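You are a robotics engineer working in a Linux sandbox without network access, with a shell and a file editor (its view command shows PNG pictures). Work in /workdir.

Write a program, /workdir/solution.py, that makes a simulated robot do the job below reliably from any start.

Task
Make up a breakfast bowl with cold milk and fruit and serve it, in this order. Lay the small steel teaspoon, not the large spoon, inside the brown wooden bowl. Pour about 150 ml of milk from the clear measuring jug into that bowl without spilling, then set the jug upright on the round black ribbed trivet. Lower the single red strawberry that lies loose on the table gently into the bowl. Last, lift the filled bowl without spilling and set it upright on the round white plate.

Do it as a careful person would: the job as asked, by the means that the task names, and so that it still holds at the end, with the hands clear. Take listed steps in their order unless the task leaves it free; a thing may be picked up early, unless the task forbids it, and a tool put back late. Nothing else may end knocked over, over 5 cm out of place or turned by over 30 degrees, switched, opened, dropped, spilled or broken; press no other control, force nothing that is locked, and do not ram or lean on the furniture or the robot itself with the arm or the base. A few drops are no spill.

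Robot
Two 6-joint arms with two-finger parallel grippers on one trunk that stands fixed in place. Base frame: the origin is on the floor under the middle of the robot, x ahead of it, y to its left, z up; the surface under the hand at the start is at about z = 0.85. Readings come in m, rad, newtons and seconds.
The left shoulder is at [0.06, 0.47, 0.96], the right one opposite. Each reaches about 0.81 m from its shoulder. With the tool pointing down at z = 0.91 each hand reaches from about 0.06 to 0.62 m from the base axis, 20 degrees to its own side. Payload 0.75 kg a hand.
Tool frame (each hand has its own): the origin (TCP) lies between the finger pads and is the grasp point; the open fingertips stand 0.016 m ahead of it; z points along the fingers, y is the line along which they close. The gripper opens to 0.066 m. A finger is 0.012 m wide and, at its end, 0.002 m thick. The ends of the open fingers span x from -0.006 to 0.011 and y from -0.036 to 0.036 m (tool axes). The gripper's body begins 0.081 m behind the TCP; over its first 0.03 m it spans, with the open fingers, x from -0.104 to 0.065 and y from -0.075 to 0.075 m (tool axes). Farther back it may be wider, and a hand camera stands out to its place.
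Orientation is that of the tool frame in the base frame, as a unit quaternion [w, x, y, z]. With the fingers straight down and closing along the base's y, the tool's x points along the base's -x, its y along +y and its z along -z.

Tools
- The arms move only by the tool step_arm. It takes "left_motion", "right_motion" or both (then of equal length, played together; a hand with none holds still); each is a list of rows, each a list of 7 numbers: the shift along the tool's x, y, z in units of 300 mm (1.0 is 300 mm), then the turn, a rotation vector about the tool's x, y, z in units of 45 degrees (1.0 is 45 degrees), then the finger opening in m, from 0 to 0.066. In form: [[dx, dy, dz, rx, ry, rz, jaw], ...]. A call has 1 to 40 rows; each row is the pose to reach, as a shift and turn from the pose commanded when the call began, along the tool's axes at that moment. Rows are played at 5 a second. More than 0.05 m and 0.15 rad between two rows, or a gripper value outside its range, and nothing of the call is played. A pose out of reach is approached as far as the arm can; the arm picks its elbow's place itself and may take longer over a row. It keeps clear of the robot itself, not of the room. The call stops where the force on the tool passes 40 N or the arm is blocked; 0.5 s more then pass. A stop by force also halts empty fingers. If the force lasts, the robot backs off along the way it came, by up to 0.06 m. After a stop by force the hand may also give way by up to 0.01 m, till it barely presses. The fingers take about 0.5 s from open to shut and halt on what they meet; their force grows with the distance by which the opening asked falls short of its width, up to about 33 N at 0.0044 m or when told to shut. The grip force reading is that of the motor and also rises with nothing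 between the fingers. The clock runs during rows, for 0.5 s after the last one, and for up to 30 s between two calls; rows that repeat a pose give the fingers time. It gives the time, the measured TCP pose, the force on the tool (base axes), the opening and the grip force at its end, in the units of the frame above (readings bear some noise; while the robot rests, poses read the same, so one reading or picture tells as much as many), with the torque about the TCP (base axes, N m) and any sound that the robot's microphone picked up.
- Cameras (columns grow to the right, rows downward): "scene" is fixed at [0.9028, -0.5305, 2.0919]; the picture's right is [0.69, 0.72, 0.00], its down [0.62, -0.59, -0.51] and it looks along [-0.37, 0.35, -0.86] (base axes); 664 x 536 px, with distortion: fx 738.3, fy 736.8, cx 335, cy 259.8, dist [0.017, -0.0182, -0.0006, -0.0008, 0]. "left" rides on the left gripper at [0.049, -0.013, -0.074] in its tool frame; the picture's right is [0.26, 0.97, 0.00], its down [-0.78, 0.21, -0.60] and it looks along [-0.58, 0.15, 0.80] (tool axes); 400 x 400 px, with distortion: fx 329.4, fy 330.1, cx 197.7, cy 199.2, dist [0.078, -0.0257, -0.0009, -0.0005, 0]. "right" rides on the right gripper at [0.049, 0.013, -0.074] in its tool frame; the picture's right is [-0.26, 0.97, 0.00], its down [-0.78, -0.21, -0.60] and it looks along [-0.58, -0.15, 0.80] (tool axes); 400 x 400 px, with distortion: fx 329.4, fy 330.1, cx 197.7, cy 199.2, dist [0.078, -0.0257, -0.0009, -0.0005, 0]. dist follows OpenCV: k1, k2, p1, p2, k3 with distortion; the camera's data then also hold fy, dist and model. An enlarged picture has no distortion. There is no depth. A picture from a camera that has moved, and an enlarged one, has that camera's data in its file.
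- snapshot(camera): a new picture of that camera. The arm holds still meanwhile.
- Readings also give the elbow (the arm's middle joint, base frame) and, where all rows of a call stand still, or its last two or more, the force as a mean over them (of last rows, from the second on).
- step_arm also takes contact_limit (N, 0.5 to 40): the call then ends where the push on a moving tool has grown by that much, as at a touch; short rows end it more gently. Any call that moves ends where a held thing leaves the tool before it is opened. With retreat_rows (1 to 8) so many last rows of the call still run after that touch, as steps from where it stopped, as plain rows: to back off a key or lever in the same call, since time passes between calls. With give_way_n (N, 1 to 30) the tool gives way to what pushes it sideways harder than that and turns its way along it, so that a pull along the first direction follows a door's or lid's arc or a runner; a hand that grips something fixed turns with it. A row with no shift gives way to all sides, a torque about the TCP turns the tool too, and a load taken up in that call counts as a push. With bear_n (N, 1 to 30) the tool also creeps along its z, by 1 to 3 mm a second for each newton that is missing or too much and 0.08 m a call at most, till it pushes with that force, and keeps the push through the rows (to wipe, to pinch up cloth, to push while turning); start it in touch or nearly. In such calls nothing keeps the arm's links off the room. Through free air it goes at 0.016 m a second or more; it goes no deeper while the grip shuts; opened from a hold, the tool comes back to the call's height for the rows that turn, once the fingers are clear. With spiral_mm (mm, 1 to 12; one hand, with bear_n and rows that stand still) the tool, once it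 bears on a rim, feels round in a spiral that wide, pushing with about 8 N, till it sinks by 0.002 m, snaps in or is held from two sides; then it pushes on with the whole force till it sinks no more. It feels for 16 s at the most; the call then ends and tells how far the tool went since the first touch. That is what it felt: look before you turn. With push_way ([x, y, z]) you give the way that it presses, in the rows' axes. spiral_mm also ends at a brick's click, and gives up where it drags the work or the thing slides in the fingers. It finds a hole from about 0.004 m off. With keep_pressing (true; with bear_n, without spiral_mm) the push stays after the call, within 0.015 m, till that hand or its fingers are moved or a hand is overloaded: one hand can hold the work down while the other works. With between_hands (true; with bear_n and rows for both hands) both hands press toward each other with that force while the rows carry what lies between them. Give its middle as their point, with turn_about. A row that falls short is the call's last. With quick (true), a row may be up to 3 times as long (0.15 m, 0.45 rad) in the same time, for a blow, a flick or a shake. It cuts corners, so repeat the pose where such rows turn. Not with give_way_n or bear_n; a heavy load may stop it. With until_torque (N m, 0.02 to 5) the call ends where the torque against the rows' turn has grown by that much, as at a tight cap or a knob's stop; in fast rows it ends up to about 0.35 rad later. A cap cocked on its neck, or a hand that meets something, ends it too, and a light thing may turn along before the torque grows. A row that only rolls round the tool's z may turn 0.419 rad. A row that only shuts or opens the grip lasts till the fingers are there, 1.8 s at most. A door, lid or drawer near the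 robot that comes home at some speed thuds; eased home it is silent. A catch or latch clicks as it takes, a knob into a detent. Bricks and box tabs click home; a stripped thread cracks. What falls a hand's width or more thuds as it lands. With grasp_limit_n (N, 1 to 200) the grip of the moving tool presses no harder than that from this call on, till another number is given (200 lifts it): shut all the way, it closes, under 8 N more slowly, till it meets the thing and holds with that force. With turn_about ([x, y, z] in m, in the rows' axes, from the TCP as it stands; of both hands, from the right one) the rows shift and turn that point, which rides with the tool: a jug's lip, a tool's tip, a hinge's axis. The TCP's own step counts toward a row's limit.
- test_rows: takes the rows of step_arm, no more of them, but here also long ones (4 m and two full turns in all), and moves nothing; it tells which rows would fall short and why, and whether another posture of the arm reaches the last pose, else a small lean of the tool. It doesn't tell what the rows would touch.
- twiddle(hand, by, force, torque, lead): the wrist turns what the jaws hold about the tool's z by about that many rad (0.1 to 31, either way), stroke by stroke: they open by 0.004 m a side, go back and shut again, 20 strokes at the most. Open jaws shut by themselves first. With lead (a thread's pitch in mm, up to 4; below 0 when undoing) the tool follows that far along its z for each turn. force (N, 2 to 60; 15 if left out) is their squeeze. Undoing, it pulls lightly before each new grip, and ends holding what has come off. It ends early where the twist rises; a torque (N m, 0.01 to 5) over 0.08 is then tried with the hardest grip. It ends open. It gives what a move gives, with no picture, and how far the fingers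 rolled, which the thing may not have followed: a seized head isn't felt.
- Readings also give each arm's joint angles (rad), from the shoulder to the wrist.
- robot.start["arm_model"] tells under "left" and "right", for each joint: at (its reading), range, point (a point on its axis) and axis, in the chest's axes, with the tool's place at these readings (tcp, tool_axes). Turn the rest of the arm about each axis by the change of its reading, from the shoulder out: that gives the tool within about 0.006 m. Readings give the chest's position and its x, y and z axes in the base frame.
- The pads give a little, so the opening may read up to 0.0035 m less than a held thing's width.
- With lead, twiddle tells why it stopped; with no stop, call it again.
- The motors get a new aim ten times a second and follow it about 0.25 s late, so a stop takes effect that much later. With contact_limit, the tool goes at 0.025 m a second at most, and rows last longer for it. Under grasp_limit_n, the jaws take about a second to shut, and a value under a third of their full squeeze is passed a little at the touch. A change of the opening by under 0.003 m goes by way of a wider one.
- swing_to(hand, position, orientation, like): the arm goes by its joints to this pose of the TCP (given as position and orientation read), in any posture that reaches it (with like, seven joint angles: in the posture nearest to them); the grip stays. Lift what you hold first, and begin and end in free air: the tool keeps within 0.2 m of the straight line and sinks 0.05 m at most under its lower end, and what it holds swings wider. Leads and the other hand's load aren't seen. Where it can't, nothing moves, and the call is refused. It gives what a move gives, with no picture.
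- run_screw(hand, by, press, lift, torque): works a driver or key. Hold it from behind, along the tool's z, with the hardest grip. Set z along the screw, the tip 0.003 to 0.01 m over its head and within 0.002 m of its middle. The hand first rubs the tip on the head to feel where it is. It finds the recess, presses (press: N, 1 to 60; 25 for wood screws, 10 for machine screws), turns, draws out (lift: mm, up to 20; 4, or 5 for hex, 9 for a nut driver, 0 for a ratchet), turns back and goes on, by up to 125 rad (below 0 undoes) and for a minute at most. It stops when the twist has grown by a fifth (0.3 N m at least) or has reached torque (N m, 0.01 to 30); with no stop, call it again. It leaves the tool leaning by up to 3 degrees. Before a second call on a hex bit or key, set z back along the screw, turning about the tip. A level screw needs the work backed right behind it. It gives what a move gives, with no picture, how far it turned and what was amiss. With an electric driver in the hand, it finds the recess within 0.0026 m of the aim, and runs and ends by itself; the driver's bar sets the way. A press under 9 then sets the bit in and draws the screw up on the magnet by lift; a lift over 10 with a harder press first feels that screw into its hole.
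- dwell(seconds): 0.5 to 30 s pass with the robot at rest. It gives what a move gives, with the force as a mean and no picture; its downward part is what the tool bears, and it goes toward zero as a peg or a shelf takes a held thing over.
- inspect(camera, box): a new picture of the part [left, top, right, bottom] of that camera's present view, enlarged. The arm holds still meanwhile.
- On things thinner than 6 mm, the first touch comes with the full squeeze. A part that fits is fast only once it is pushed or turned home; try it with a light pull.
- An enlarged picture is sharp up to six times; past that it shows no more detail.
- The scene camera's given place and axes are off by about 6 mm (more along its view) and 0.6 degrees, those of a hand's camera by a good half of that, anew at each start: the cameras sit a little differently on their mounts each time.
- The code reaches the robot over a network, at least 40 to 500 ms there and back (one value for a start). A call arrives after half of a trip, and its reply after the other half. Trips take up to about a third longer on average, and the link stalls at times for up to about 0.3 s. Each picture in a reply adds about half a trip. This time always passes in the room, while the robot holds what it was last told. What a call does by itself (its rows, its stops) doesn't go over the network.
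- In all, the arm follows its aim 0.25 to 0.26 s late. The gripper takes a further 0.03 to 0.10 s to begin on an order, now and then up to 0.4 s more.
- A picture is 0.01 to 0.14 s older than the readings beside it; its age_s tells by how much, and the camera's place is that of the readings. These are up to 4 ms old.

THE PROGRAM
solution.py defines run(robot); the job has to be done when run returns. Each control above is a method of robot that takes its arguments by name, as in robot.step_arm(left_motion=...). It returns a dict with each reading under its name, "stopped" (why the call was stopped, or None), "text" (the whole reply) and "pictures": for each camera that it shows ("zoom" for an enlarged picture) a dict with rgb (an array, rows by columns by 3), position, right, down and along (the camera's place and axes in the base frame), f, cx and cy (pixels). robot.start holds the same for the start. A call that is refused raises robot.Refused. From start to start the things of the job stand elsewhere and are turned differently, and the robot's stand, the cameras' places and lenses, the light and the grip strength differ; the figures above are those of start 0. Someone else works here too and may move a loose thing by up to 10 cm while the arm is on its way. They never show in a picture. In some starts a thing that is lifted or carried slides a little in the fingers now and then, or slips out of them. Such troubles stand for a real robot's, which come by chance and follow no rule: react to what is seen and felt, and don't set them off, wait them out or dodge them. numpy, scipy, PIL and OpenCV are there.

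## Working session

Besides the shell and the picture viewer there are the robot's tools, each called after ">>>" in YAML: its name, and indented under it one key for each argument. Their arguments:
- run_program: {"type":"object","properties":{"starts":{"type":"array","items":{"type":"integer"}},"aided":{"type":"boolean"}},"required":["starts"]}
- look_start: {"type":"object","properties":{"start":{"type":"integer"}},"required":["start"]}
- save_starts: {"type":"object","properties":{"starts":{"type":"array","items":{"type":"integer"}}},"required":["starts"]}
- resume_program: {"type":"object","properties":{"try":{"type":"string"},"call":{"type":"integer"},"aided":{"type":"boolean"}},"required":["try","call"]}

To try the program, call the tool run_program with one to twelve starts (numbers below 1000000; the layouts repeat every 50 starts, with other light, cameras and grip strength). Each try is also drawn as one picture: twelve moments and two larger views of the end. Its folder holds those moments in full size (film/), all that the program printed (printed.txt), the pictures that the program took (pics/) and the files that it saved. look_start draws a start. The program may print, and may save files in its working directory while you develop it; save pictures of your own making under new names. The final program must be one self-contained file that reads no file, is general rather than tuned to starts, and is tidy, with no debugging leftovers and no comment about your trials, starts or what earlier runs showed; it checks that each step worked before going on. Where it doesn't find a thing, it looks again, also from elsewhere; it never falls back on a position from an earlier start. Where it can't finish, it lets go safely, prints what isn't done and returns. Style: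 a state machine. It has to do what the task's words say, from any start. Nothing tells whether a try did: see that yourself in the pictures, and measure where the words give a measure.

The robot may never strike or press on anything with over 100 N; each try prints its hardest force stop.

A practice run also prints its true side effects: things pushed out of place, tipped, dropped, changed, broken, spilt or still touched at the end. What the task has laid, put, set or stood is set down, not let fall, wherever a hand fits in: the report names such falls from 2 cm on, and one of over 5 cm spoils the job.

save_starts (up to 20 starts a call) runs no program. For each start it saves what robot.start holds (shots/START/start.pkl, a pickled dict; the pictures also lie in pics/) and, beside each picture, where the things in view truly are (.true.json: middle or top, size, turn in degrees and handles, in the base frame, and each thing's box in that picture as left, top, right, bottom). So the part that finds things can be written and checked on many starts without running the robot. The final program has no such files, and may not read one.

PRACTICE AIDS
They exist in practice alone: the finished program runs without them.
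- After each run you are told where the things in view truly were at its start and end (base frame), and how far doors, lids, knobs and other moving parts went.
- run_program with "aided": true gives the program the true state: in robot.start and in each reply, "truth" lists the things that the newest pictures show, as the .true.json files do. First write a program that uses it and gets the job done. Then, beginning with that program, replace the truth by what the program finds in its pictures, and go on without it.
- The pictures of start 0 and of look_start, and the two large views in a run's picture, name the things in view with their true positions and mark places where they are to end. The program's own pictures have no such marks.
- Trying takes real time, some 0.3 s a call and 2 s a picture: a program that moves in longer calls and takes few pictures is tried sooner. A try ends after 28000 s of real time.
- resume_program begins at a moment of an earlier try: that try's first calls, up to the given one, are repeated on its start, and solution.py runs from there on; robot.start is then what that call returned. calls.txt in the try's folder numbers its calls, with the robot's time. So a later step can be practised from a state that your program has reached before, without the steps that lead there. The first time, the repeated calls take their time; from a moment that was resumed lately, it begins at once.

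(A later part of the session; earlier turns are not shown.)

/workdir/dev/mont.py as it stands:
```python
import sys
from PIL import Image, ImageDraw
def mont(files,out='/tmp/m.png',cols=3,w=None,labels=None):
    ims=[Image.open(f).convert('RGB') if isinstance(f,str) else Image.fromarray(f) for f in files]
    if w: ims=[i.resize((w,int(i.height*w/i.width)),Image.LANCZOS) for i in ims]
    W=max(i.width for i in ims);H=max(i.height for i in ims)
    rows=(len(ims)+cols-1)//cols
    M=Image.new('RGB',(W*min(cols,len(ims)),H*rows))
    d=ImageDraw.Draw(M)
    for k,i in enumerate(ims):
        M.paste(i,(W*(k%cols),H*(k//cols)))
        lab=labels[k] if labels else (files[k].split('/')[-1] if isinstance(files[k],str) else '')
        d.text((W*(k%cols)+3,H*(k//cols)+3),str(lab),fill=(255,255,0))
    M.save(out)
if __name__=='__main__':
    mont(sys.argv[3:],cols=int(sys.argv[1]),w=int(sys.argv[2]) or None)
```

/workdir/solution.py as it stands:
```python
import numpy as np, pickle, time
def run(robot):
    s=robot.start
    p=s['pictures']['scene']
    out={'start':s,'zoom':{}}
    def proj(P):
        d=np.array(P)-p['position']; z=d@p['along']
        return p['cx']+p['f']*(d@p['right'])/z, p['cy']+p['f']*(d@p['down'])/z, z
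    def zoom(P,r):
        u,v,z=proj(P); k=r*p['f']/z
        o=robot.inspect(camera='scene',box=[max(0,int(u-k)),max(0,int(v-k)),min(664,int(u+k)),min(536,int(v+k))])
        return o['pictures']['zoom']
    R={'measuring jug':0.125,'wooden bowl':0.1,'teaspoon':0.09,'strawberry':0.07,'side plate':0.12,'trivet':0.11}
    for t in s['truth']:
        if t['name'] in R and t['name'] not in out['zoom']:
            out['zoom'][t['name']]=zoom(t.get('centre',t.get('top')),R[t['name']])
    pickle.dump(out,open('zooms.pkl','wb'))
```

>>> run_program:
  starts: [0,1,2,3,5,6,7,10,15,29,31,36]
  aided: true

```text
start 0: the program ran to its end; ended at 1 s after 6 calls; force stops 0; side effects: none; picture: runs/006_start0/film.png
truly, at the start (base frame, m): teaspoon middle [0.273, -0.016, 0.857], turned 45.0 degrees; wooden bowl middle [0.422, -0.002, 0.882], turned -180.0 degrees; measuring jug middle [0.297, 0.3, 0.922], turned 109.0 degrees; trivet top [0.616, 0.197, 0.868], turned -7.0 degrees; strawberry middle [0.264, -0.2, 0.863], turned -63.0 degrees; side plate middle [0.458, -0.279, 0.86], turned -99.0 degrees; trivet middle [0.616, 0.197, 0.859], turned -7.0 degrees
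truly, at the end (base frame, m): teaspoon middle [0.273, -0.016, 0.857], turned 45.0 degrees; wooden bowl middle [0.422, -0.002, 0.882], turned -180.0 degrees; measuring jug middle [0.297, 0.3, 0.922], turned 109.0 degrees; trivet top [0.616, 0.197, 0.868], turned -7.0 degrees; strawberry middle [0.264, -0.2, 0.863], turned -63.0 degrees; side plate middle [0.458, -0.279, 0.86], turned -99.0 degrees; trivet middle [0.616, 0.197, 0.859], turned -7.0 degrees

start 1: the program ran to its end; ended at 3 s after 6 calls; force stops 0; side effects: none; picture: runs/006_start1/film.png
truly, at the start (base frame, m): teaspoon middle [0.338, 0.037, 0.857], turned 177.0 degrees; wooden bowl middle [0.5, -0.029, 0.882], turned -90.0 degrees; measuring jug middle [0.364, 0.2, 0.922], turned -77.0 degrees; trivet top [0.706, 0.272, 0.868], turned 112.0 degrees; strawberry middle [0.318, -0.197, 0.863], turned -135.0 degrees; side plate middle [0.52, -0.312, 0.86], turned -134.0 degrees
truly, at the end (base frame, m): teaspoon middle [0.338, 0.037, 0.857], turned 177.0 degrees; wooden bowl middle [0.5, -0.029, 0.882], turned -90.0 degrees; measuring jug middle [0.364, 0.2, 0.922], turned -77.0 degrees; trivet top [0.706, 0.272, 0.868], turned 112.0 degrees; strawberry middle [0.318, -0.197, 0.863], turned -135.0 degrees; side plate middle [0.52, -0.312, 0.86], turned -134.0 degrees

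start 2: the program ran to its end; ended at 2 s after 6 calls; force stops 0; side effects: none; picture: runs/006_start2/film.png
truly, at the start (base frame, m): teaspoon middle [0.281, -0.039, 0.857], turned 108.0 degrees; wooden bowl middle [0.446, -0.044, 0.882], turned -82.0 degrees; measuring jug middle [0.336, 0.186, 0.922], turned 22.0 degrees; trivet top [0.59, 0.282, 0.868], turned -173.0 degrees; strawberry middle [0.271, -0.3, 0.863], turned 163.0 degrees; side plate middle [0.42, -0.261, 0.86], turned 95.0 degrees; trivet middle [0.59, 0.282, 0.859], turned -173.0 degrees
truly, at the end (base frame, m): teaspoon middle [0.281, -0.039, 0.857], turned 108.0 degrees; wooden bowl middle [0.446, -0.044, 0.882], turned -82.0 degrees; measuring jug middle [0.336, 0.186, 0.922], turned 22.0 degrees; trivet top [0.59, 0.282, 0.868], turned -173.0 degrees; strawberry middle [0.271, -0.3, 0.863], turned 163.0 degrees; side plate middle [0.42, -0.261, 0.86], turned 95.0 degrees; trivet middle [0.59, 0.282, 0.859], turned -173.0 degrees

start 3: the program ran to its end; ended at 4 s after 6 calls; force stops 0; side effects: none; picture: runs/006_start3/film.png
truly, at the start (base frame, m): teaspoon middle [0.284, 0.024, 0.857], turned -175.0 degrees; wooden bowl middle [0.448, -0.029, 0.882], turned 92.0 degrees; measuring jug middle [0.379, 0.262, 0.922], turned 52.0 degrees; trivet top [0.655, 0.183, 0.868], turned 91.0 degrees; strawberry middle [0.242, -0.254, 0.863], turned 85.0 degrees; side plate middle [0.455, -0.281, 0.86], turned -25.0 degrees
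truly, at the end (base frame, m): teaspoon middle [0.284, 0.024, 0.857], turned -175.0 degrees; wooden bowl middle [0.448, -0.029, 0.882], turned 92.0 degrees; measuring jug middle [0.379, 0.262, 0.922], turned 52.0 degrees; trivet top [0.655, 0.183, 0.868], turned 91.0 degrees; strawberry middle [0.242, -0.254, 0.863], turned 85.0 degrees; side plate middle [0.455, -0.281, 0.86], turned -25.0 degrees

start 5: the program ran to its end; ended at 1 s after 6 calls; force stops 0; side effects: none; picture: runs/006_start5/film.png
truly, at the start (base frame, m): teaspoon middle [0.345, -0.006, 0.857], turned 117.0 degrees; wooden bowl middle [0.495, 0.006, 0.882], turned 2.0 degrees; measuring jug middle [0.387, 0.31, 0.922], turned -8.0 degrees; trivet top [0.67, 0.288, 0.868], turned 154.0 degrees; strawberry middle [0.294, -0.257, 0.863], turned 112.0 degrees; side plate middle [0.47, -0.247, 0.86], turned 150.0 degrees
truly, at the end (base frame, m): teaspoon middle [0.345, -0.006, 0.857], turned 117.0 degrees; wooden bowl middle [0.495, 0.006, 0.882], turned 2.0 degrees; measuring jug middle [0.387, 0.31, 0.922], turned -8.0 degrees; trivet top [0.67, 0.288, 0.868], turned 154.0 degrees; strawberry middle [0.294, -0.257, 0.863], turned 112.0 degrees; side plate middle [0.47, -0.247, 0.86], turned 150.0 degrees

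start 6: the program ran to its end; ended at 1 s after 6 calls; force stops 0; side effects: none; picture: runs/006_start6/film.png
truly, at the start (base frame, m): teaspoon middle [0.269, 0.011, 0.857], turned 114.0 degrees; wooden bowl middle [0.416, 0.0, 0.882], turned -90.0 degrees; measuring jug middle [0.324, 0.24, 0.922], turned -138.0 degrees; trivet top [0.599, 0.207, 0.868], turned 103.0 degrees; strawberry middle [0.249, -0.247, 0.863], turned -96.0 degrees; side plate middle [0.396, -0.2, 0.86], turned -90.0 degrees; trivet middle [0.599, 0.207, 0.859], turned 103.0 degrees
truly, at the end (base frame, m): teaspoon middle [0.269, 0.011, 0.857], turned 114.0 degrees; wooden bowl middle [0.416, 0.0, 0.882], turned -90.0 degrees; measuring jug middle [0.324, 0.24, 0.922], turned -138.0 degrees; trivet top [0.599, 0.207, 0.868], turned 103.0 degrees; strawberry middle [0.249, -0.247, 0.863], turned -96.0 degrees; side plate middle [0.396, -0.2, 0.86], turned -90.0 degrees; trivet middle [0.599, 0.207, 0.859], turned 103.0 degrees

start 7: the program ran to its end; ended at 2 s after 6 calls; force stops 0; side effects: none; picture: runs/006_start7/film.png
truly, at the start (base frame, m): teaspoon middle [0.271, -0.055, 0.857], turned 83.0 degrees; wooden bowl middle [0.473, -0.067, 0.882], turned -11.0 degrees; measuring jug middle [0.352, 0.195, 0.922], turned 78.0 degrees; trivet top [0.564, 0.218, 0.868], turned -27.0 degrees; strawberry middle [0.336, -0.173, 0.863], turned 6.0 degrees; side plate middle [0.471, -0.316, 0.86], turned 6.0 degrees; trivet middle [0.564, 0.218, 0.859], turned -27.0 degrees
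truly, at the end (base frame, m): teaspoon middle [0.271, -0.055, 0.857], turned 83.0 degrees; wooden bowl middle [0.473, -0.067, 0.882], turned -11.0 degrees; measuring jug middle [0.352, 0.195, 0.922], turned 78.0 degrees; trivet top [0.564, 0.218, 0.868], turned -27.0 degrees; strawberry middle [0.336, -0.173, 0.863], turned 6.0 degrees; side plate middle [0.471, -0.316, 0.86], turned 6.0 degrees; trivet middle [0.564, 0.218, 0.859], turned -27.0 degrees

start 10: the program ran to its end; ended at 1 s after 6 calls; force stops 0; side effects: none; picture: runs/006_start10/film.png
truly, at the start (base frame, m): teaspoon middle [0.267, 0.055, 0.857], turned 116.0 degrees; wooden bowl middle [0.429, 0.047, 0.882], turned 91.0 degrees; measuring jug middle [0.338, 0.265, 0.922], turned 176.0 degrees; trivet top [0.602, 0.326, 0.868], turned -145.0 degrees; strawberry middle [0.272, -0.216, 0.863], turned -37.0 degrees; side plate middle [0.474, -0.214, 0.86], turned 147.0 degrees; trivet middle [0.602, 0.326, 0.859], turned -145.0 degrees
truly, at the end (base frame, m): teaspoon middle [0.267, 0.055, 0.857], turned 116.0 degrees; wooden bowl middle [0.429, 0.047, 0.882], turned 91.0 degrees; measuring jug middle [0.338, 0.265, 0.922], turned 176.0 degrees; trivet top [0.602, 0.326, 0.868], turned -145.0 degrees; strawberry middle [0.272, -0.216, 0.863], turned -37.0 degrees; side plate middle [0.474, -0.214, 0.86], turned 147.0 degrees; trivet middle [0.602, 0.326, 0.859], turned -145.0 degrees

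start 15: the program ran to its end; ended at 1 s after 6 calls; force stops 0; side effects: none; picture: runs/006_start15/film.png
truly, at the start (base frame, m): teaspoon middle [0.255, 0.006, 0.857], turned -103.0 degrees; wooden bowl middle [0.402, 0.018, 0.882], turned 1.0 degrees; measuring jug middle [0.386, 0.296, 0.922], turned -90.0 degrees; trivet top [0.597, 0.241, 0.868], turned -49.0 degrees; strawberry middle [0.254, -0.205, 0.863], turned -170.0 degrees; side plate middle [0.505, -0.288, 0.86], turned -83.0 degrees; trivet middle [0.597, 0.241, 0.859], turned -49.0 degrees
truly, at the end (base frame, m): teaspoon middle [0.255, 0.006, 0.857], turned -103.0 degrees; wooden bowl middle [0.402, 0.018, 0.882], turned 1.0 degrees; measuring jug middle [0.386, 0.296, 0.922], turned -90.0 degrees; trivet top [0.597, 0.241, 0.868], turned -49.0 degrees; strawberry middle [0.254, -0.205, 0.863], turned -170.0 degrees; side plate middle [0.505, -0.288, 0.86], turned -83.0 degrees; trivet middle [0.597, 0.241, 0.859], turned -49.0 degrees

start 29: the program ran to its end; ended at 1 s after 6 calls; force stops 0; side effects: none; picture: runs/006_start29/film.png
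truly, at the start (base frame, m): teaspoon middle [0.28, 0.03, 0.857], turned -87.0 degrees; wooden bowl middle [0.389, 0.056, 0.882], turned -92.0 degrees; measuring jug middle [0.433, 0.242, 0.922], turned -93.0 degrees; trivet top [0.643, 0.21, 0.868], turned 60.0 degrees; strawberry middle [0.248, -0.141, 0.863], turned 55.0 degrees; side plate middle [0.446, -0.247, 0.86], turned -44.0 degrees; trivet middle [0.643, 0.21, 0.859], turned 60.0 degrees
truly, at the end (base frame, m): teaspoon middle [0.28, 0.03, 0.857], turned -87.0 degrees; wooden bowl middle [0.389, 0.056, 0.882], turned -92.0 degrees; measuring jug middle [0.433, 0.242, 0.922], turned -93.0 degrees; trivet top [0.643, 0.21, 0.868], turned 60.0 degrees; strawberry middle [0.248, -0.141, 0.863], turned 55.0 degrees; side plate middle [0.446, -0.247, 0.86], turned -44.0 degrees; trivet middle [0.643, 0.21, 0.859], turned 60.0 degrees

start 31: the program ran to its end; ended at 4 s after 6 calls; force stops 0; side effects: none; picture: runs/006_start31/film.png
truly, at the start (base frame, m): teaspoon middle [0.297, -0.144, 0.857], turned 1.0 degrees; wooden bowl middle [0.405, -0.026, 0.882], turned 81.0 degrees; measuring jug middle [0.316, 0.283, 0.922], turned 4.0 degrees; trivet top [0.663, 0.212, 0.868], turned 108.0 degrees; strawberry middle [0.322, -0.235, 0.863], turned 86.0 degrees; side plate middle [0.508, -0.277, 0.86], turned -172.0 degrees
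truly, at the end (base frame, m): teaspoon middle [0.297, -0.144, 0.857], turned 1.0 degrees; wooden bowl middle [0.405, -0.026, 0.882], turned 81.0 degrees; measuring jug middle [0.316, 0.283, 0.922], turned 4.0 degrees; trivet top [0.663, 0.212, 0.868], turned 108.0 degrees; strawberry middle [0.322, -0.235, 0.863], turned 86.0 degrees; side plate middle [0.508, -0.277, 0.86], turned -172.0 degrees

start 36: the program ran to its end; ended at 2 s after 6 calls; force stops 0; side effects: none; picture: runs/006_start36/film.png
truly, at the start (base frame, m): teaspoon middle [0.355, 0.0, 0.857], turned 173.0 degrees; wooden bowl middle [0.568, -0.048, 0.882], turned 76.0 degrees; measuring jug middle [0.356, 0.246, 0.922], turned -103.0 degrees; trivet top [0.612, 0.281, 0.868], turned 57.0 degrees; strawberry middle [0.29, -0.204, 0.863], turned -138.0 degrees; side plate middle [0.487, -0.281, 0.86], turned -7.0 degrees
truly, at the end (base frame, m): teaspoon middle [0.355, 0.0, 0.857], turned 173.0 degrees; wooden bowl middle [0.568, -0.048, 0.882], turned 76.0 degrees; measuring jug middle [0.356, 0.246, 0.922], turned -103.0 degrees; trivet top [0.612, 0.281, 0.868], turned 57.0 degrees; strawberry middle [0.29, -0.204, 0.863], turned -138.0 degrees; side plate middle [0.487, -0.281, 0.86], turned -7.0 degrees
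```

```bash
cd /workdir; python3 -c "
import pickle,sys
sys.path.insert(0,'dev')
from mont import mont
S=[0,1,2,3,5,6,7,10,15,29,31,36]
mont([pickle.load(open(f'runs/006_start{s}/zooms.pkl','rb'))['zoom']['measuring jug']['rgb'][:,64:600] for s in S],cols=4,w=500,labels=S)
"
```

```text
(no output)
```

View /tmp/m.png

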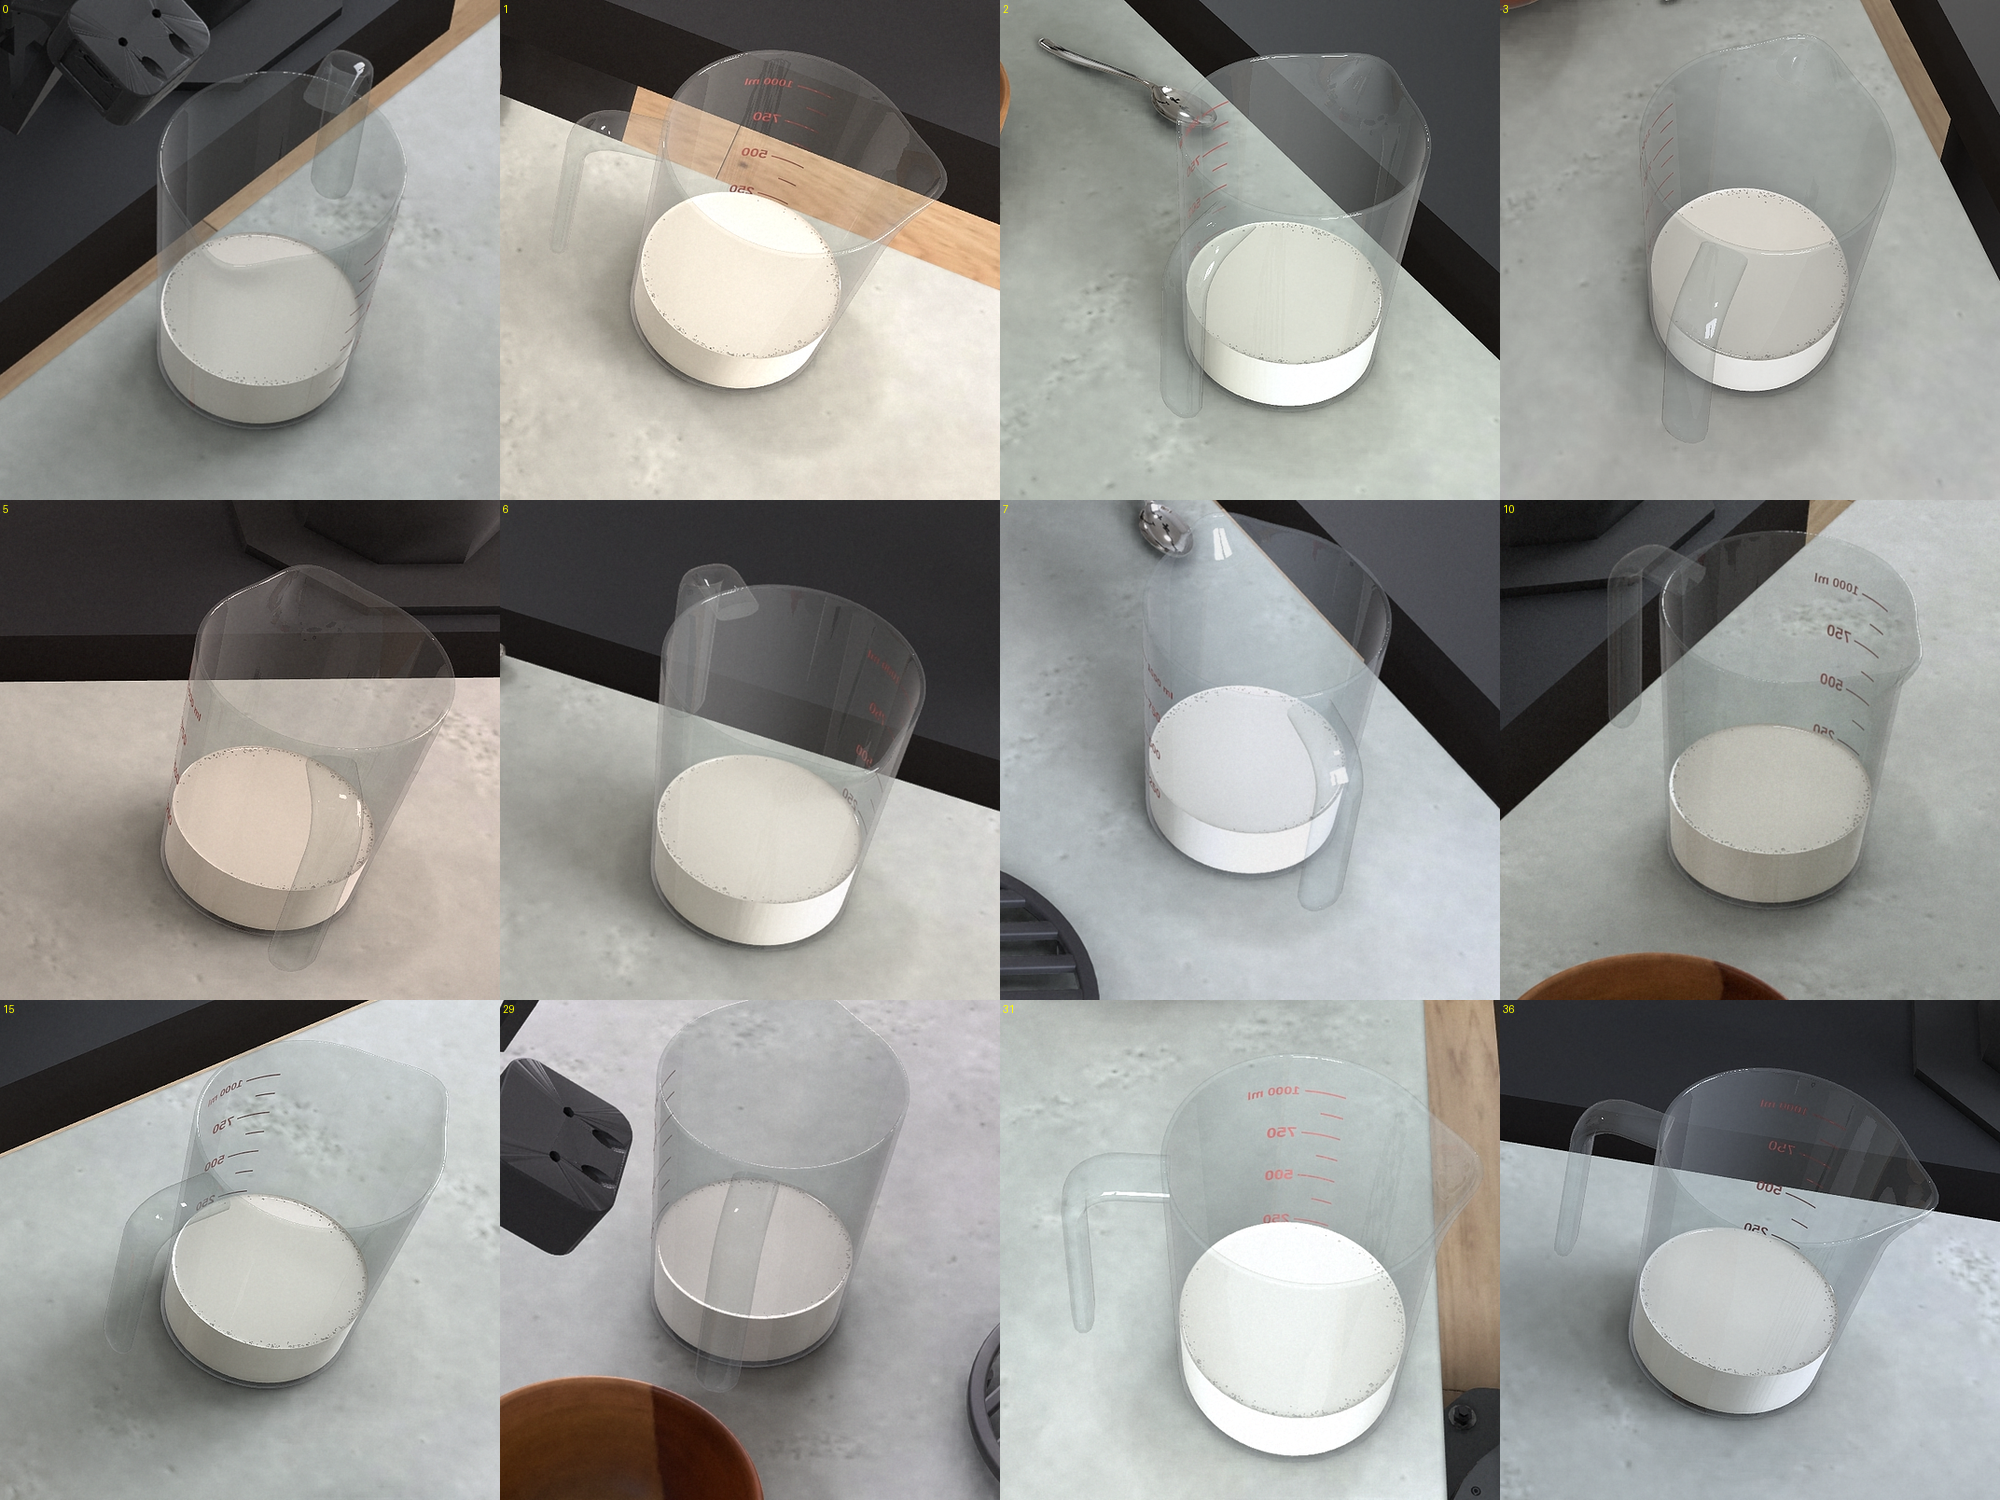

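```bash
cd /workdir; python3 -c "
import pickle,sys
sys.path.insert(0,'dev')
from mont import mont
S=[2,10,36]
L=[]
for s in S:
    z=pickle.load(open(f'runs/006_start{s}/zooms.pkl','rb'))['zoom']
    L+=[z[n]['rgb'][:,64:600] for n in ('wooden bowl','side plate','trivet','teaspoon')]
mont(L,cols=4,w=450)
"
```

```text
(no output)
```

View /tmp/m.png

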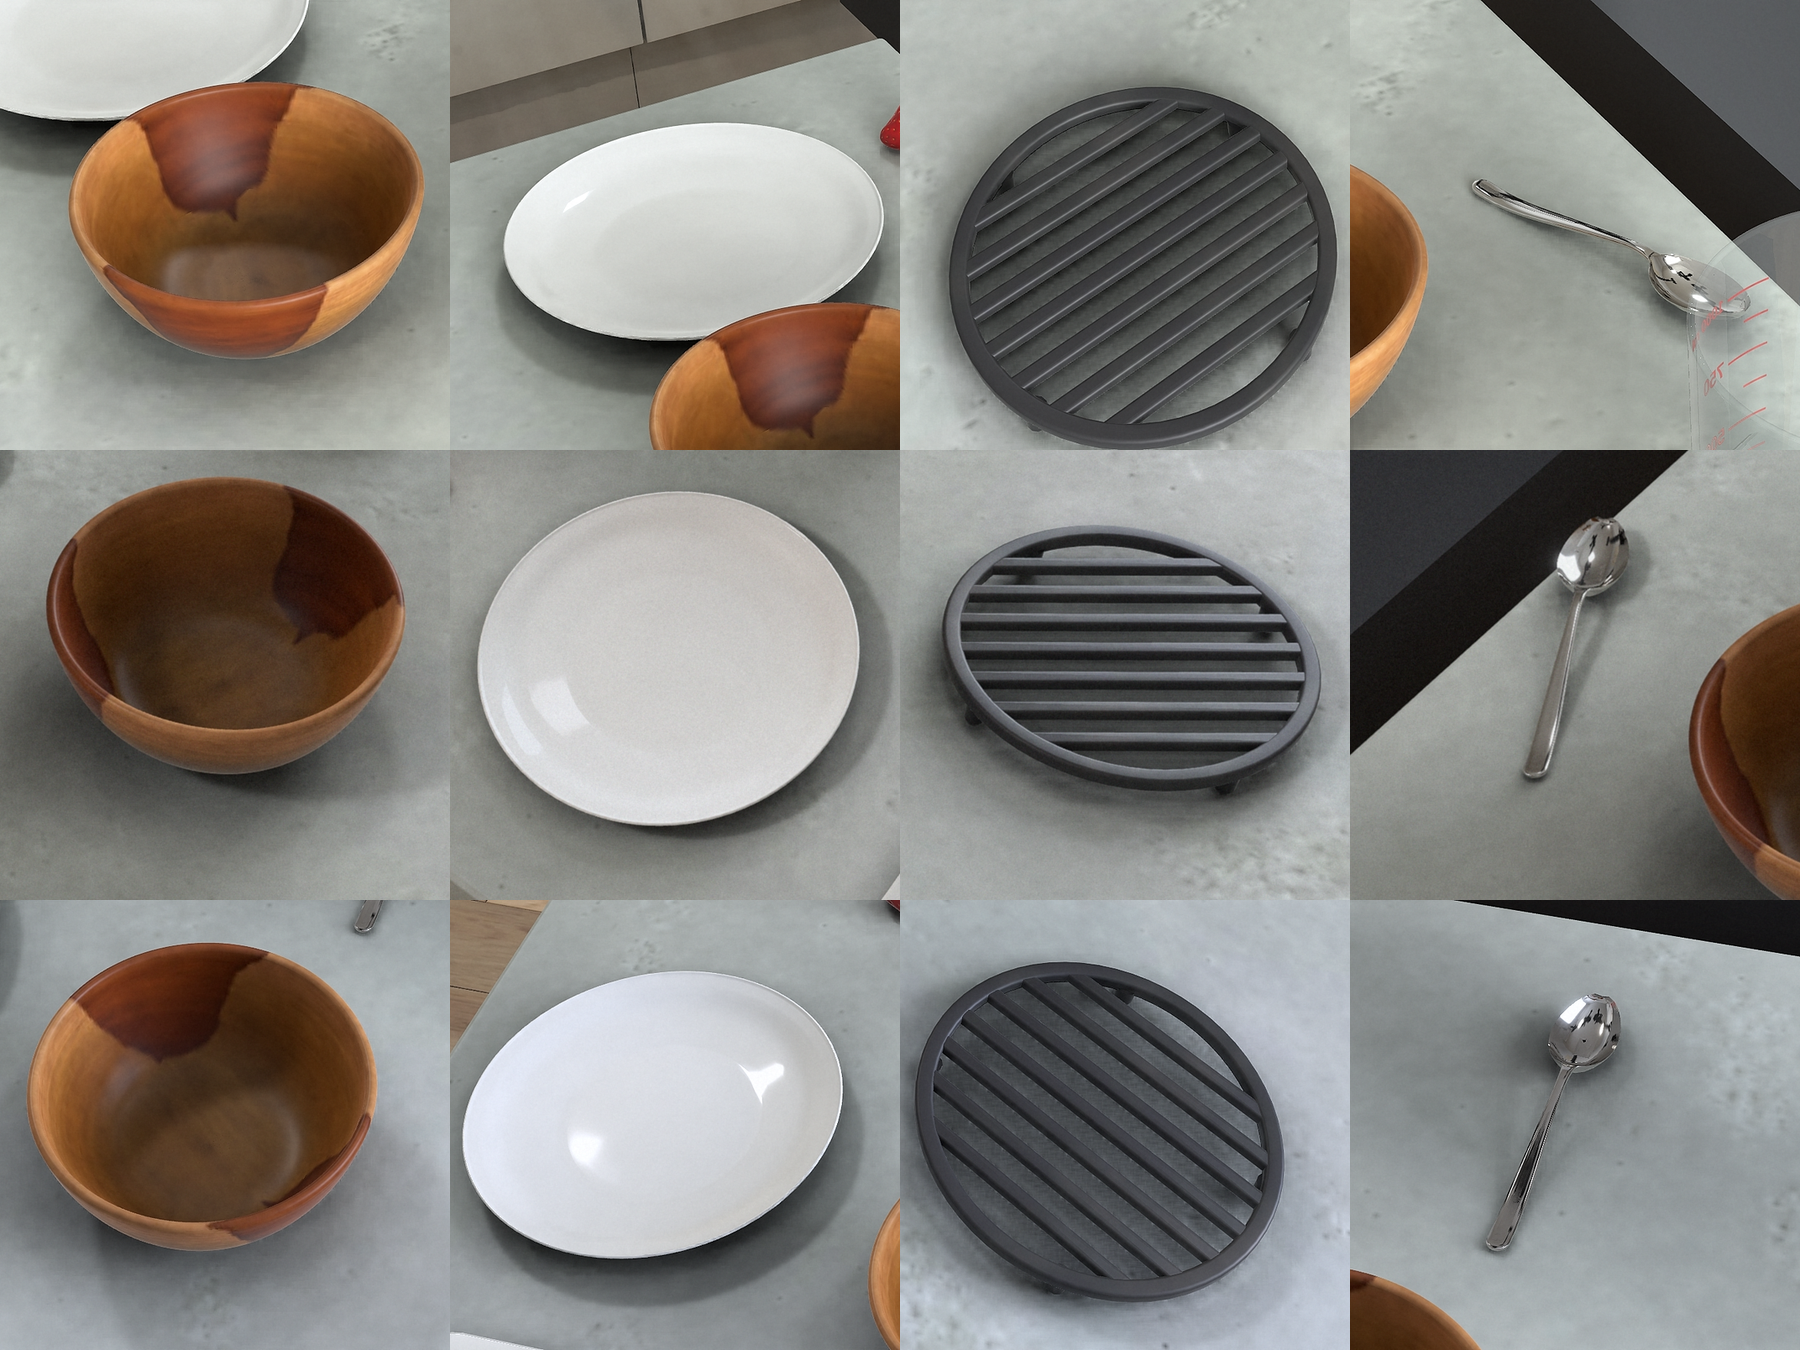

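```bash
cd /workdir; cat > dev/lib0.py <<'E'
import numpy as np, cv2, pickle, json
from scipy.spatial.transform import Rotation as Rot
TABLE=0.85
class Cam:
    def __init__(s,p):
        s.rgb=p['rgb']; s.pos=np.array(p['position'],float)
        R=np.stack([p['right'],p['down'],p['along']],1).astype(float)
        u,_,vt=np.linalg.svd(R); s.R=u@vt
        s.fx=p['f']; s.fy=p.get('fy',p['f']); s.cx=p['cx']; s.cy=p['cy']
        s.dist=np.array(p.get('dist',np.zeros(5)),float)
    def proj(s,P):
        d=(np.asarray(P,float)-s.pos)@s.R
        z=np.maximum(d[...,2],1e-3)
        x=d[...,0]/z;y=d[...,1]/z
        k1,k2,p1,p2,k3=s.dist
        r2=np.minimum(x*x+y*y,1.2); k=1+r2*(k1+r2*(k2+r2*k3))
        xd=x*k+2*p1*x*y+p2*(r2+2*x*x); yd=y*k+p1*(r2+2*y*y)+2*p2*x*y
        return np.stack([s.cx+s.fx*xd,s.cy+s.fy*yd],-1)
    def rays(s,uv):
        uv=np.asarray(uv,float)
        K=np.array([[s.fx,0,s.cx],[0,s.fy,s.cy],[0,0,1]])
        n=cv2.undistortPoints(uv.reshape(-1,1,2),K,s.dist).reshape(uv.shape)
        return np.concatenate([n,np.ones(n.shape[:-1]+(1,))],-1)@s.R.T
    def plane(s,uv,z):
        r=s.rays(uv); return s.pos+r*((z-s.pos[2])/r[...,2])[...,None]
    def onplane(s,uv,p0,n):
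        r=s.rays(uv); return s.pos+r*(((p0-s.pos)@n)/(r@n))[...,None]
    def top(s,x0,x1,y0,y1,res,z=TABLE):
        X,Y=np.meshgrid(np.arange(x0,x1,res),np.arange(y0,y1,res),indexing='ij')
        uv=s.proj(np.stack([X,Y,np.full_like(X,z)],-1)).astype(np.float32)
        return cv2.remap(s.rgb,uv[...,0],uv[...,1],cv2.INTER_LINEAR)
def shot(s): return pickle.load(open(f'/workdir/shots/{s}/start.pkl','rb'))
def truth(s):
    T={}
    for c in ('scene','left','right'):
        for t in json.load(open(f'/workdir/shots/{s%50}/pics/000_{c}.true.json'))['things']:
            if 'top' in t: t['centre']=t['top']
            T.setdefault(t['name'],t)
            if 'box' in t: T[t['name']]['box_'+c]=t['box']
    return T
E
cat > /tmp/a.py <<'E'
import sys; sys.path.insert(0,'/workdir/dev')
from lib0 import *; from mont import mont
L=[]
for s in (1,10,5):
    d=shot(s);T=truth(s)
    for c in ('scene','left','right'):
        im=Cam(d['pictures'][c]).top(0.18,0.8,-0.45,0.45,0.0015)
        g=cv2.cvtColor(im,cv2.COLOR_RGB2GRAY).astype(np.float32)
        g=np.log(g+10); h=cv2.GaussianBlur(g,(0,0),1.2)-cv2.GaussianBlur(g,(0,0),6)
        im=np.repeat(np.clip(128+h*2500,0,255).astype(np.uint8)[...,None],3,2).copy()
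        for n,t in T.items():
            cv2.drawMarker(im,(int((t['centre'][1]+.45)/.0015),int((t['centre'][0]-.18)/.0015)),(255,0,0))
        L.append(im)
mont(L)
E
python3 /tmp/a.py
```

```text
(no output)
```

View /tmp/m.png

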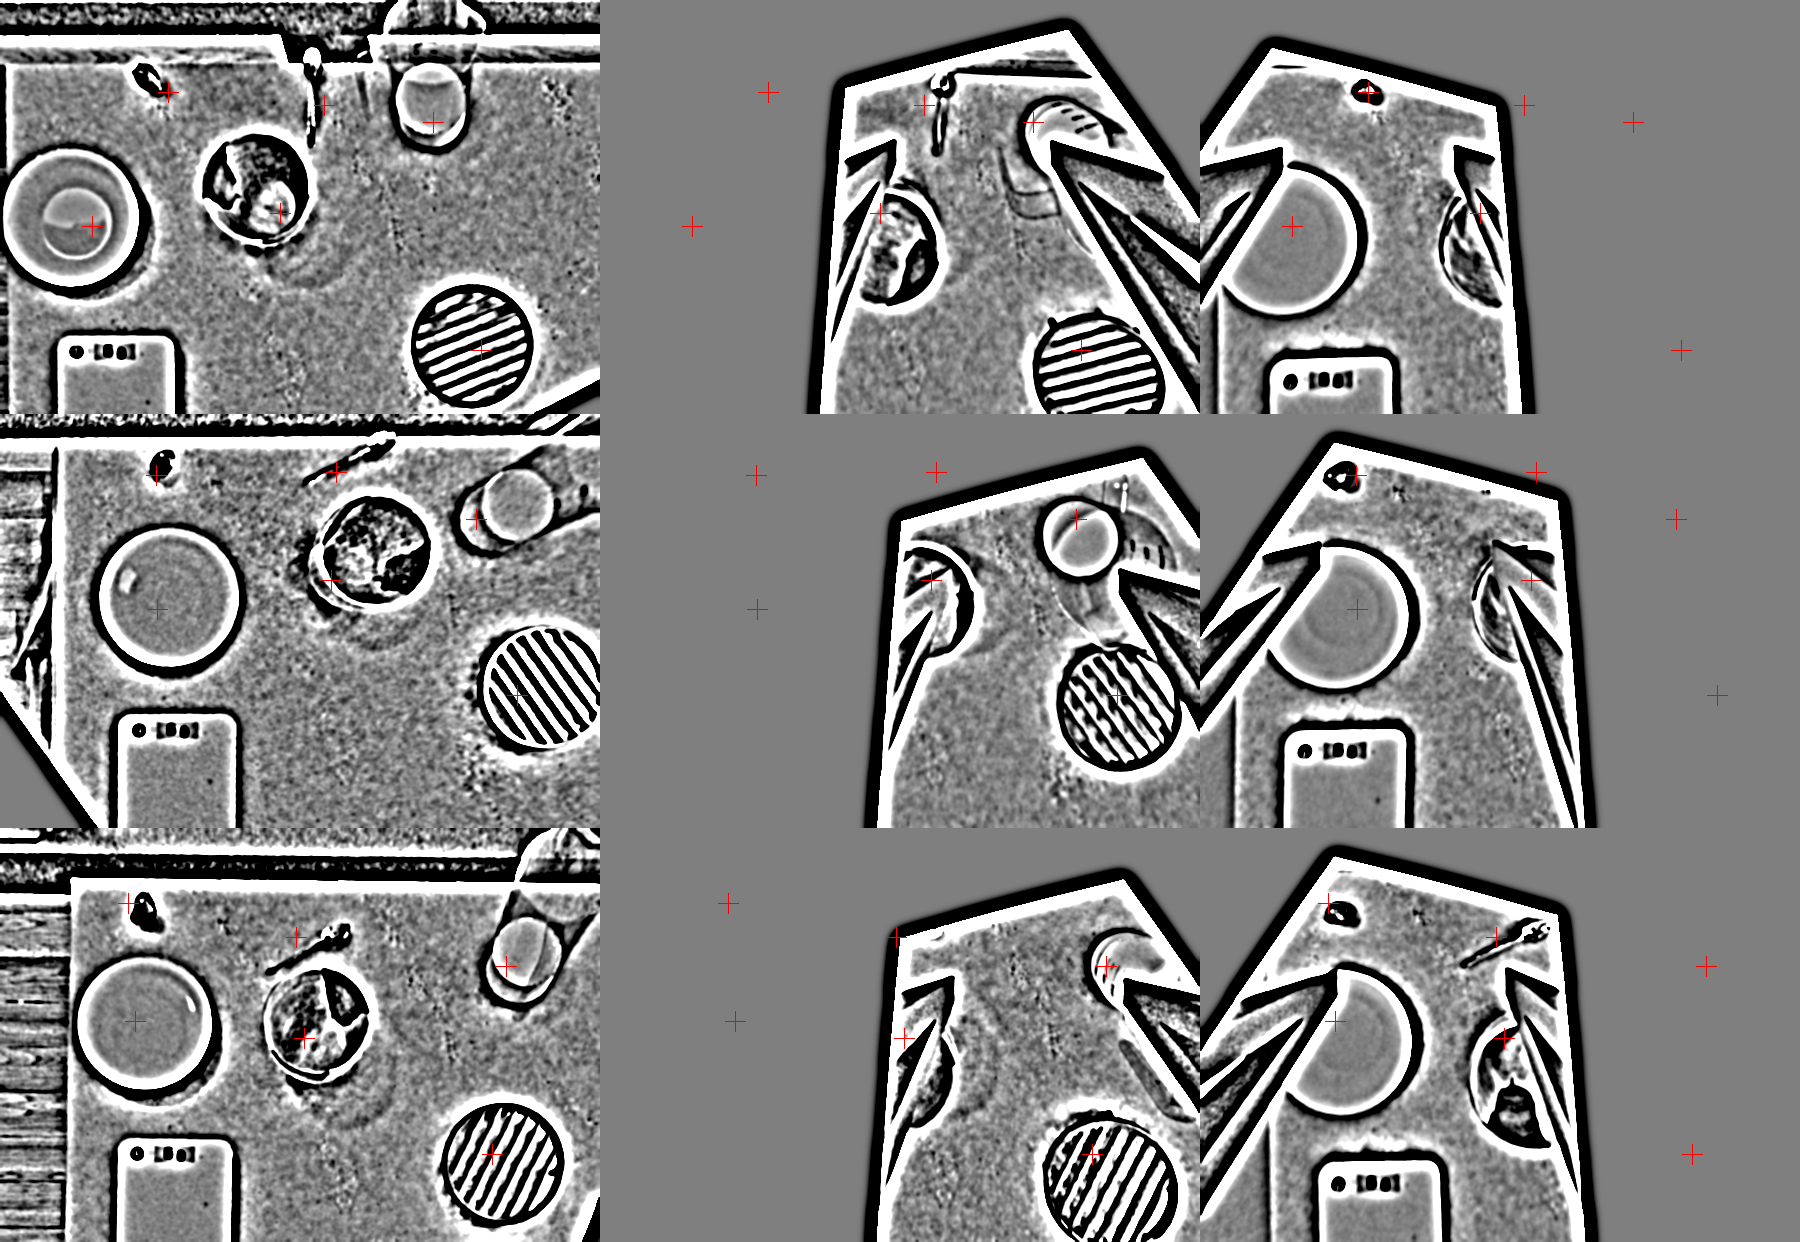

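```bash
cd /workdir; cat > dev/arm0.py <<'E'
import numpy as np, cv2, pickle
from scipy.spatial.transform import Rotation as Rot
def Rz(a): c,s=np.cos(a),np.sin(a); return np.array([[c,-s,0],[s,c,0],[0,0,1.]])
def Ry(a): c,s=np.cos(a),np.sin(a); return np.array([[c,0,s],[0,1,0],[-s,0,c]])
def Rx(a): c,s=np.cos(a),np.sin(a); return np.array([[1,0,0],[0,c,-s],[0,s,c]])
def pose(R=np.eye(3),p=(0,0,0)):
    T=np.eye(4);T[:3,:3]=R;T[:3,3]=p;return T
def inv(T): return pose(T[:3,:3].T,-T[:3,:3].T@T[:3,3])
def rotvec(R): return Rot.from_matrix(R).as_rotvec()
def wrap(a): return (a+np.pi)%(2*np.pi)-np.pi
UP,FORE,HAND,BEND=0.3058,0.3,0.2,0.196
LIM=np.array([[-3.054,3.054],[-1.815,1.2217],[0.035,3.1067],[-3.054,3.054],[-1.8326,2.199],[-3.054,3.054]])
SH={'left':np.array([0.06,0.47,0.96]),'right':np.array([0.06,-0.47,0.96])}
def fk(side,q):
    A=Rz(q[0]); F=A@Ry(q[1]+q[2]); R=F@Rz(q[3])@Ry(q[4])@Rz(q[5])
    return pose(R,SH[side]+UP*(A@Ry(q[1]+BEND))[:,2]+FORE*F[:,2]+HAND*R[:,2])
def ik(side,T):
    w=T[:3,3]-HAND*T[:3,2]-SH[side]
    a=np.arctan2(w[1],w[0]); r=np.hypot(w[0],w[1]); d=np.linalg.norm(w)
    c=(d*d-UP*UP-FORE*FORE)/(2*UP*FORE)
    if abs(c)>1: return []
    k=np.arccos(c); b=np.arctan2(r,w[2])-np.arctan2(FORE*np.sin(k),UP+FORE*c)-BEND
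    M=(Rz(a)@Ry(b+k+BEND)).T@T[:3,:3]
    e=np.arccos(np.clip(M[2,2],-1,1)); d4=np.arctan2(M[1,2],M[0,2]); f=np.arctan2(M[2,1],-M[2,0])
    return [np.array([a,b,k+BEND,d4,e,f]),np.array([a,b,k+BEND,wrap(d4+np.pi),-e,wrap(f+np.pi)])]
def down(yaw=0,pitch=0,roll=0): return Rz(yaw)@Ry(np.pi-pitch)@Rx(roll)
class Arm:
    def __init__(s,robot,side,state):
        s.robot,s.side,s.state=robot,side,state; s.jaw=0.066
    @property
    def T(s):
        w,x,y,z=s.state[s.side+'_orientation']
        return pose(Rot.from_quat([x,y,z,w]).as_matrix(),s.state[s.side+'_position'])
    @property
    def q(s):
        j=s.state[s.side+'_joint angles']; g=-1 if s.side=='left' else 1
        return np.array([g*j[0],j[1],j[3],g*j[4],j[5],g*j[6]])
    def play(s,poses,**kw):
        base=s.T
        for i in range(0,len(poses),40):
            rows=[]
            for P in poses[i:i+40]:
                D=inv(base)@P
                rows.append([*(D[:3,3]/0.3),*(rotvec(D[:3,:3])/(np.pi/4)),s.jaw])
            o=s.robot.step_arm(**{s.side+'_motion':np.array(rows).tolist()},**kw)
            s.state.update(o); base=P
            if o['stopped']: print('STOP',o['stopped']); break
        return o
    def line(s,A,B,dp=0.03,dr=0.12):
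        v=rotvec(A[:3,:3].T@B[:3,:3]); d=B[:3,3]-A[:3,3]
        n=int(max(1,np.ceil(np.linalg.norm(d)/dp),np.ceil(np.linalg.norm(v)/dr)))
        return [pose(A[:3,:3]@Rot.from_rotvec(v*t).as_matrix(),A[:3,3]+d*t) for t in np.arange(1,n+1)/n]
    def go(s,B,dp=0.03,dr=0.12,**kw): return s.play(s.line(s.T,B,dp,dr),**kw)
    def err(s,B): return np.round((s.T[:3,3]-B[:3,3])*1000,1),np.round(np.degrees(rotvec(s.T[:3,:3]@B[:3,:3].T)),1)
    def F(s): return s.state[s.side+'_contact_force'],s.state[s.side+'_torque']
def mosaic(robot,n=3):
    L=[]
    for i in range(n):
        for j in range(n):
            L.append(robot.inspect(camera='scene',box=[664*i//n,536*j//n,664*(i+1)//n,536*(j+1)//n])['pictures']['zoom'])
    return L
E
cat > dev/e1.py <<'E'
def run(robot):
    st=dict(robot.start); out={'start':robot.start,'views':[]}
    out['tiles']=mosaic(robot)
    for side,g in (('left',1),('right',-1)):
        A=Arm(robot,side,st); home=A.T
        P=[(0.27,0.11,1.12,0,0,0),(0.35,0.05,1.08,0,0,0),(0.42,0.12,1.08,-50,0,0),(0.45,0.25,1.08,-110,0,0),(0.5,0.2,1.08,-160,0,0),(0.5,0.2,1.08,-80,0,0),(0.5,0.2,1.08,0,0,0),
           (0.45,0.15,1.08,60,0,0),(0.45,0.15,1.08,110,0,0),(0.45,0.15,1.08,0,0,0),(0.5,0.1,1.08,-40,20,0),(0.45,0.2,1.08,-40,-20,0),(0.45,0.15,1.1,-40,-10,30),(0.45,0.15,1.1,-40,-10,-30),(0.35,0.3,1.1,-40,0,0),(0.3,0.0,1.06,-30,0,0),(0.3,0.0,0.96,-30,0,0),(0.3,0.0,1.06,-30,0,0)]
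        for x,y,z,a,b,c in P:
            B=pose(down(g*np.radians(a),np.radians(b),g*np.radians(c)),(x,g*y,z))
            A.go(B); e1=A.err(B); f1=A.F()
            A.go(B)
            print(side,(x,y,z,a,b,c),*e1,'|',*A.err(B),f1[0],A.F()[0],'fk',*A.err(fk(side,A.q)),st['time'])
            o=robot.snapshot(camera=side)
            out['views'].append(dict(side=side,T=A.T,q=A.q,pic=o['pictures'][side],F=A.F()))
        A.go(home)
    print(o.keys(),o['text'])
    pickle.dump(out,open('data.pkl','wb'))
E
cat dev/arm0.py dev/e1.py > solution.py
```

```text
(no output)
```

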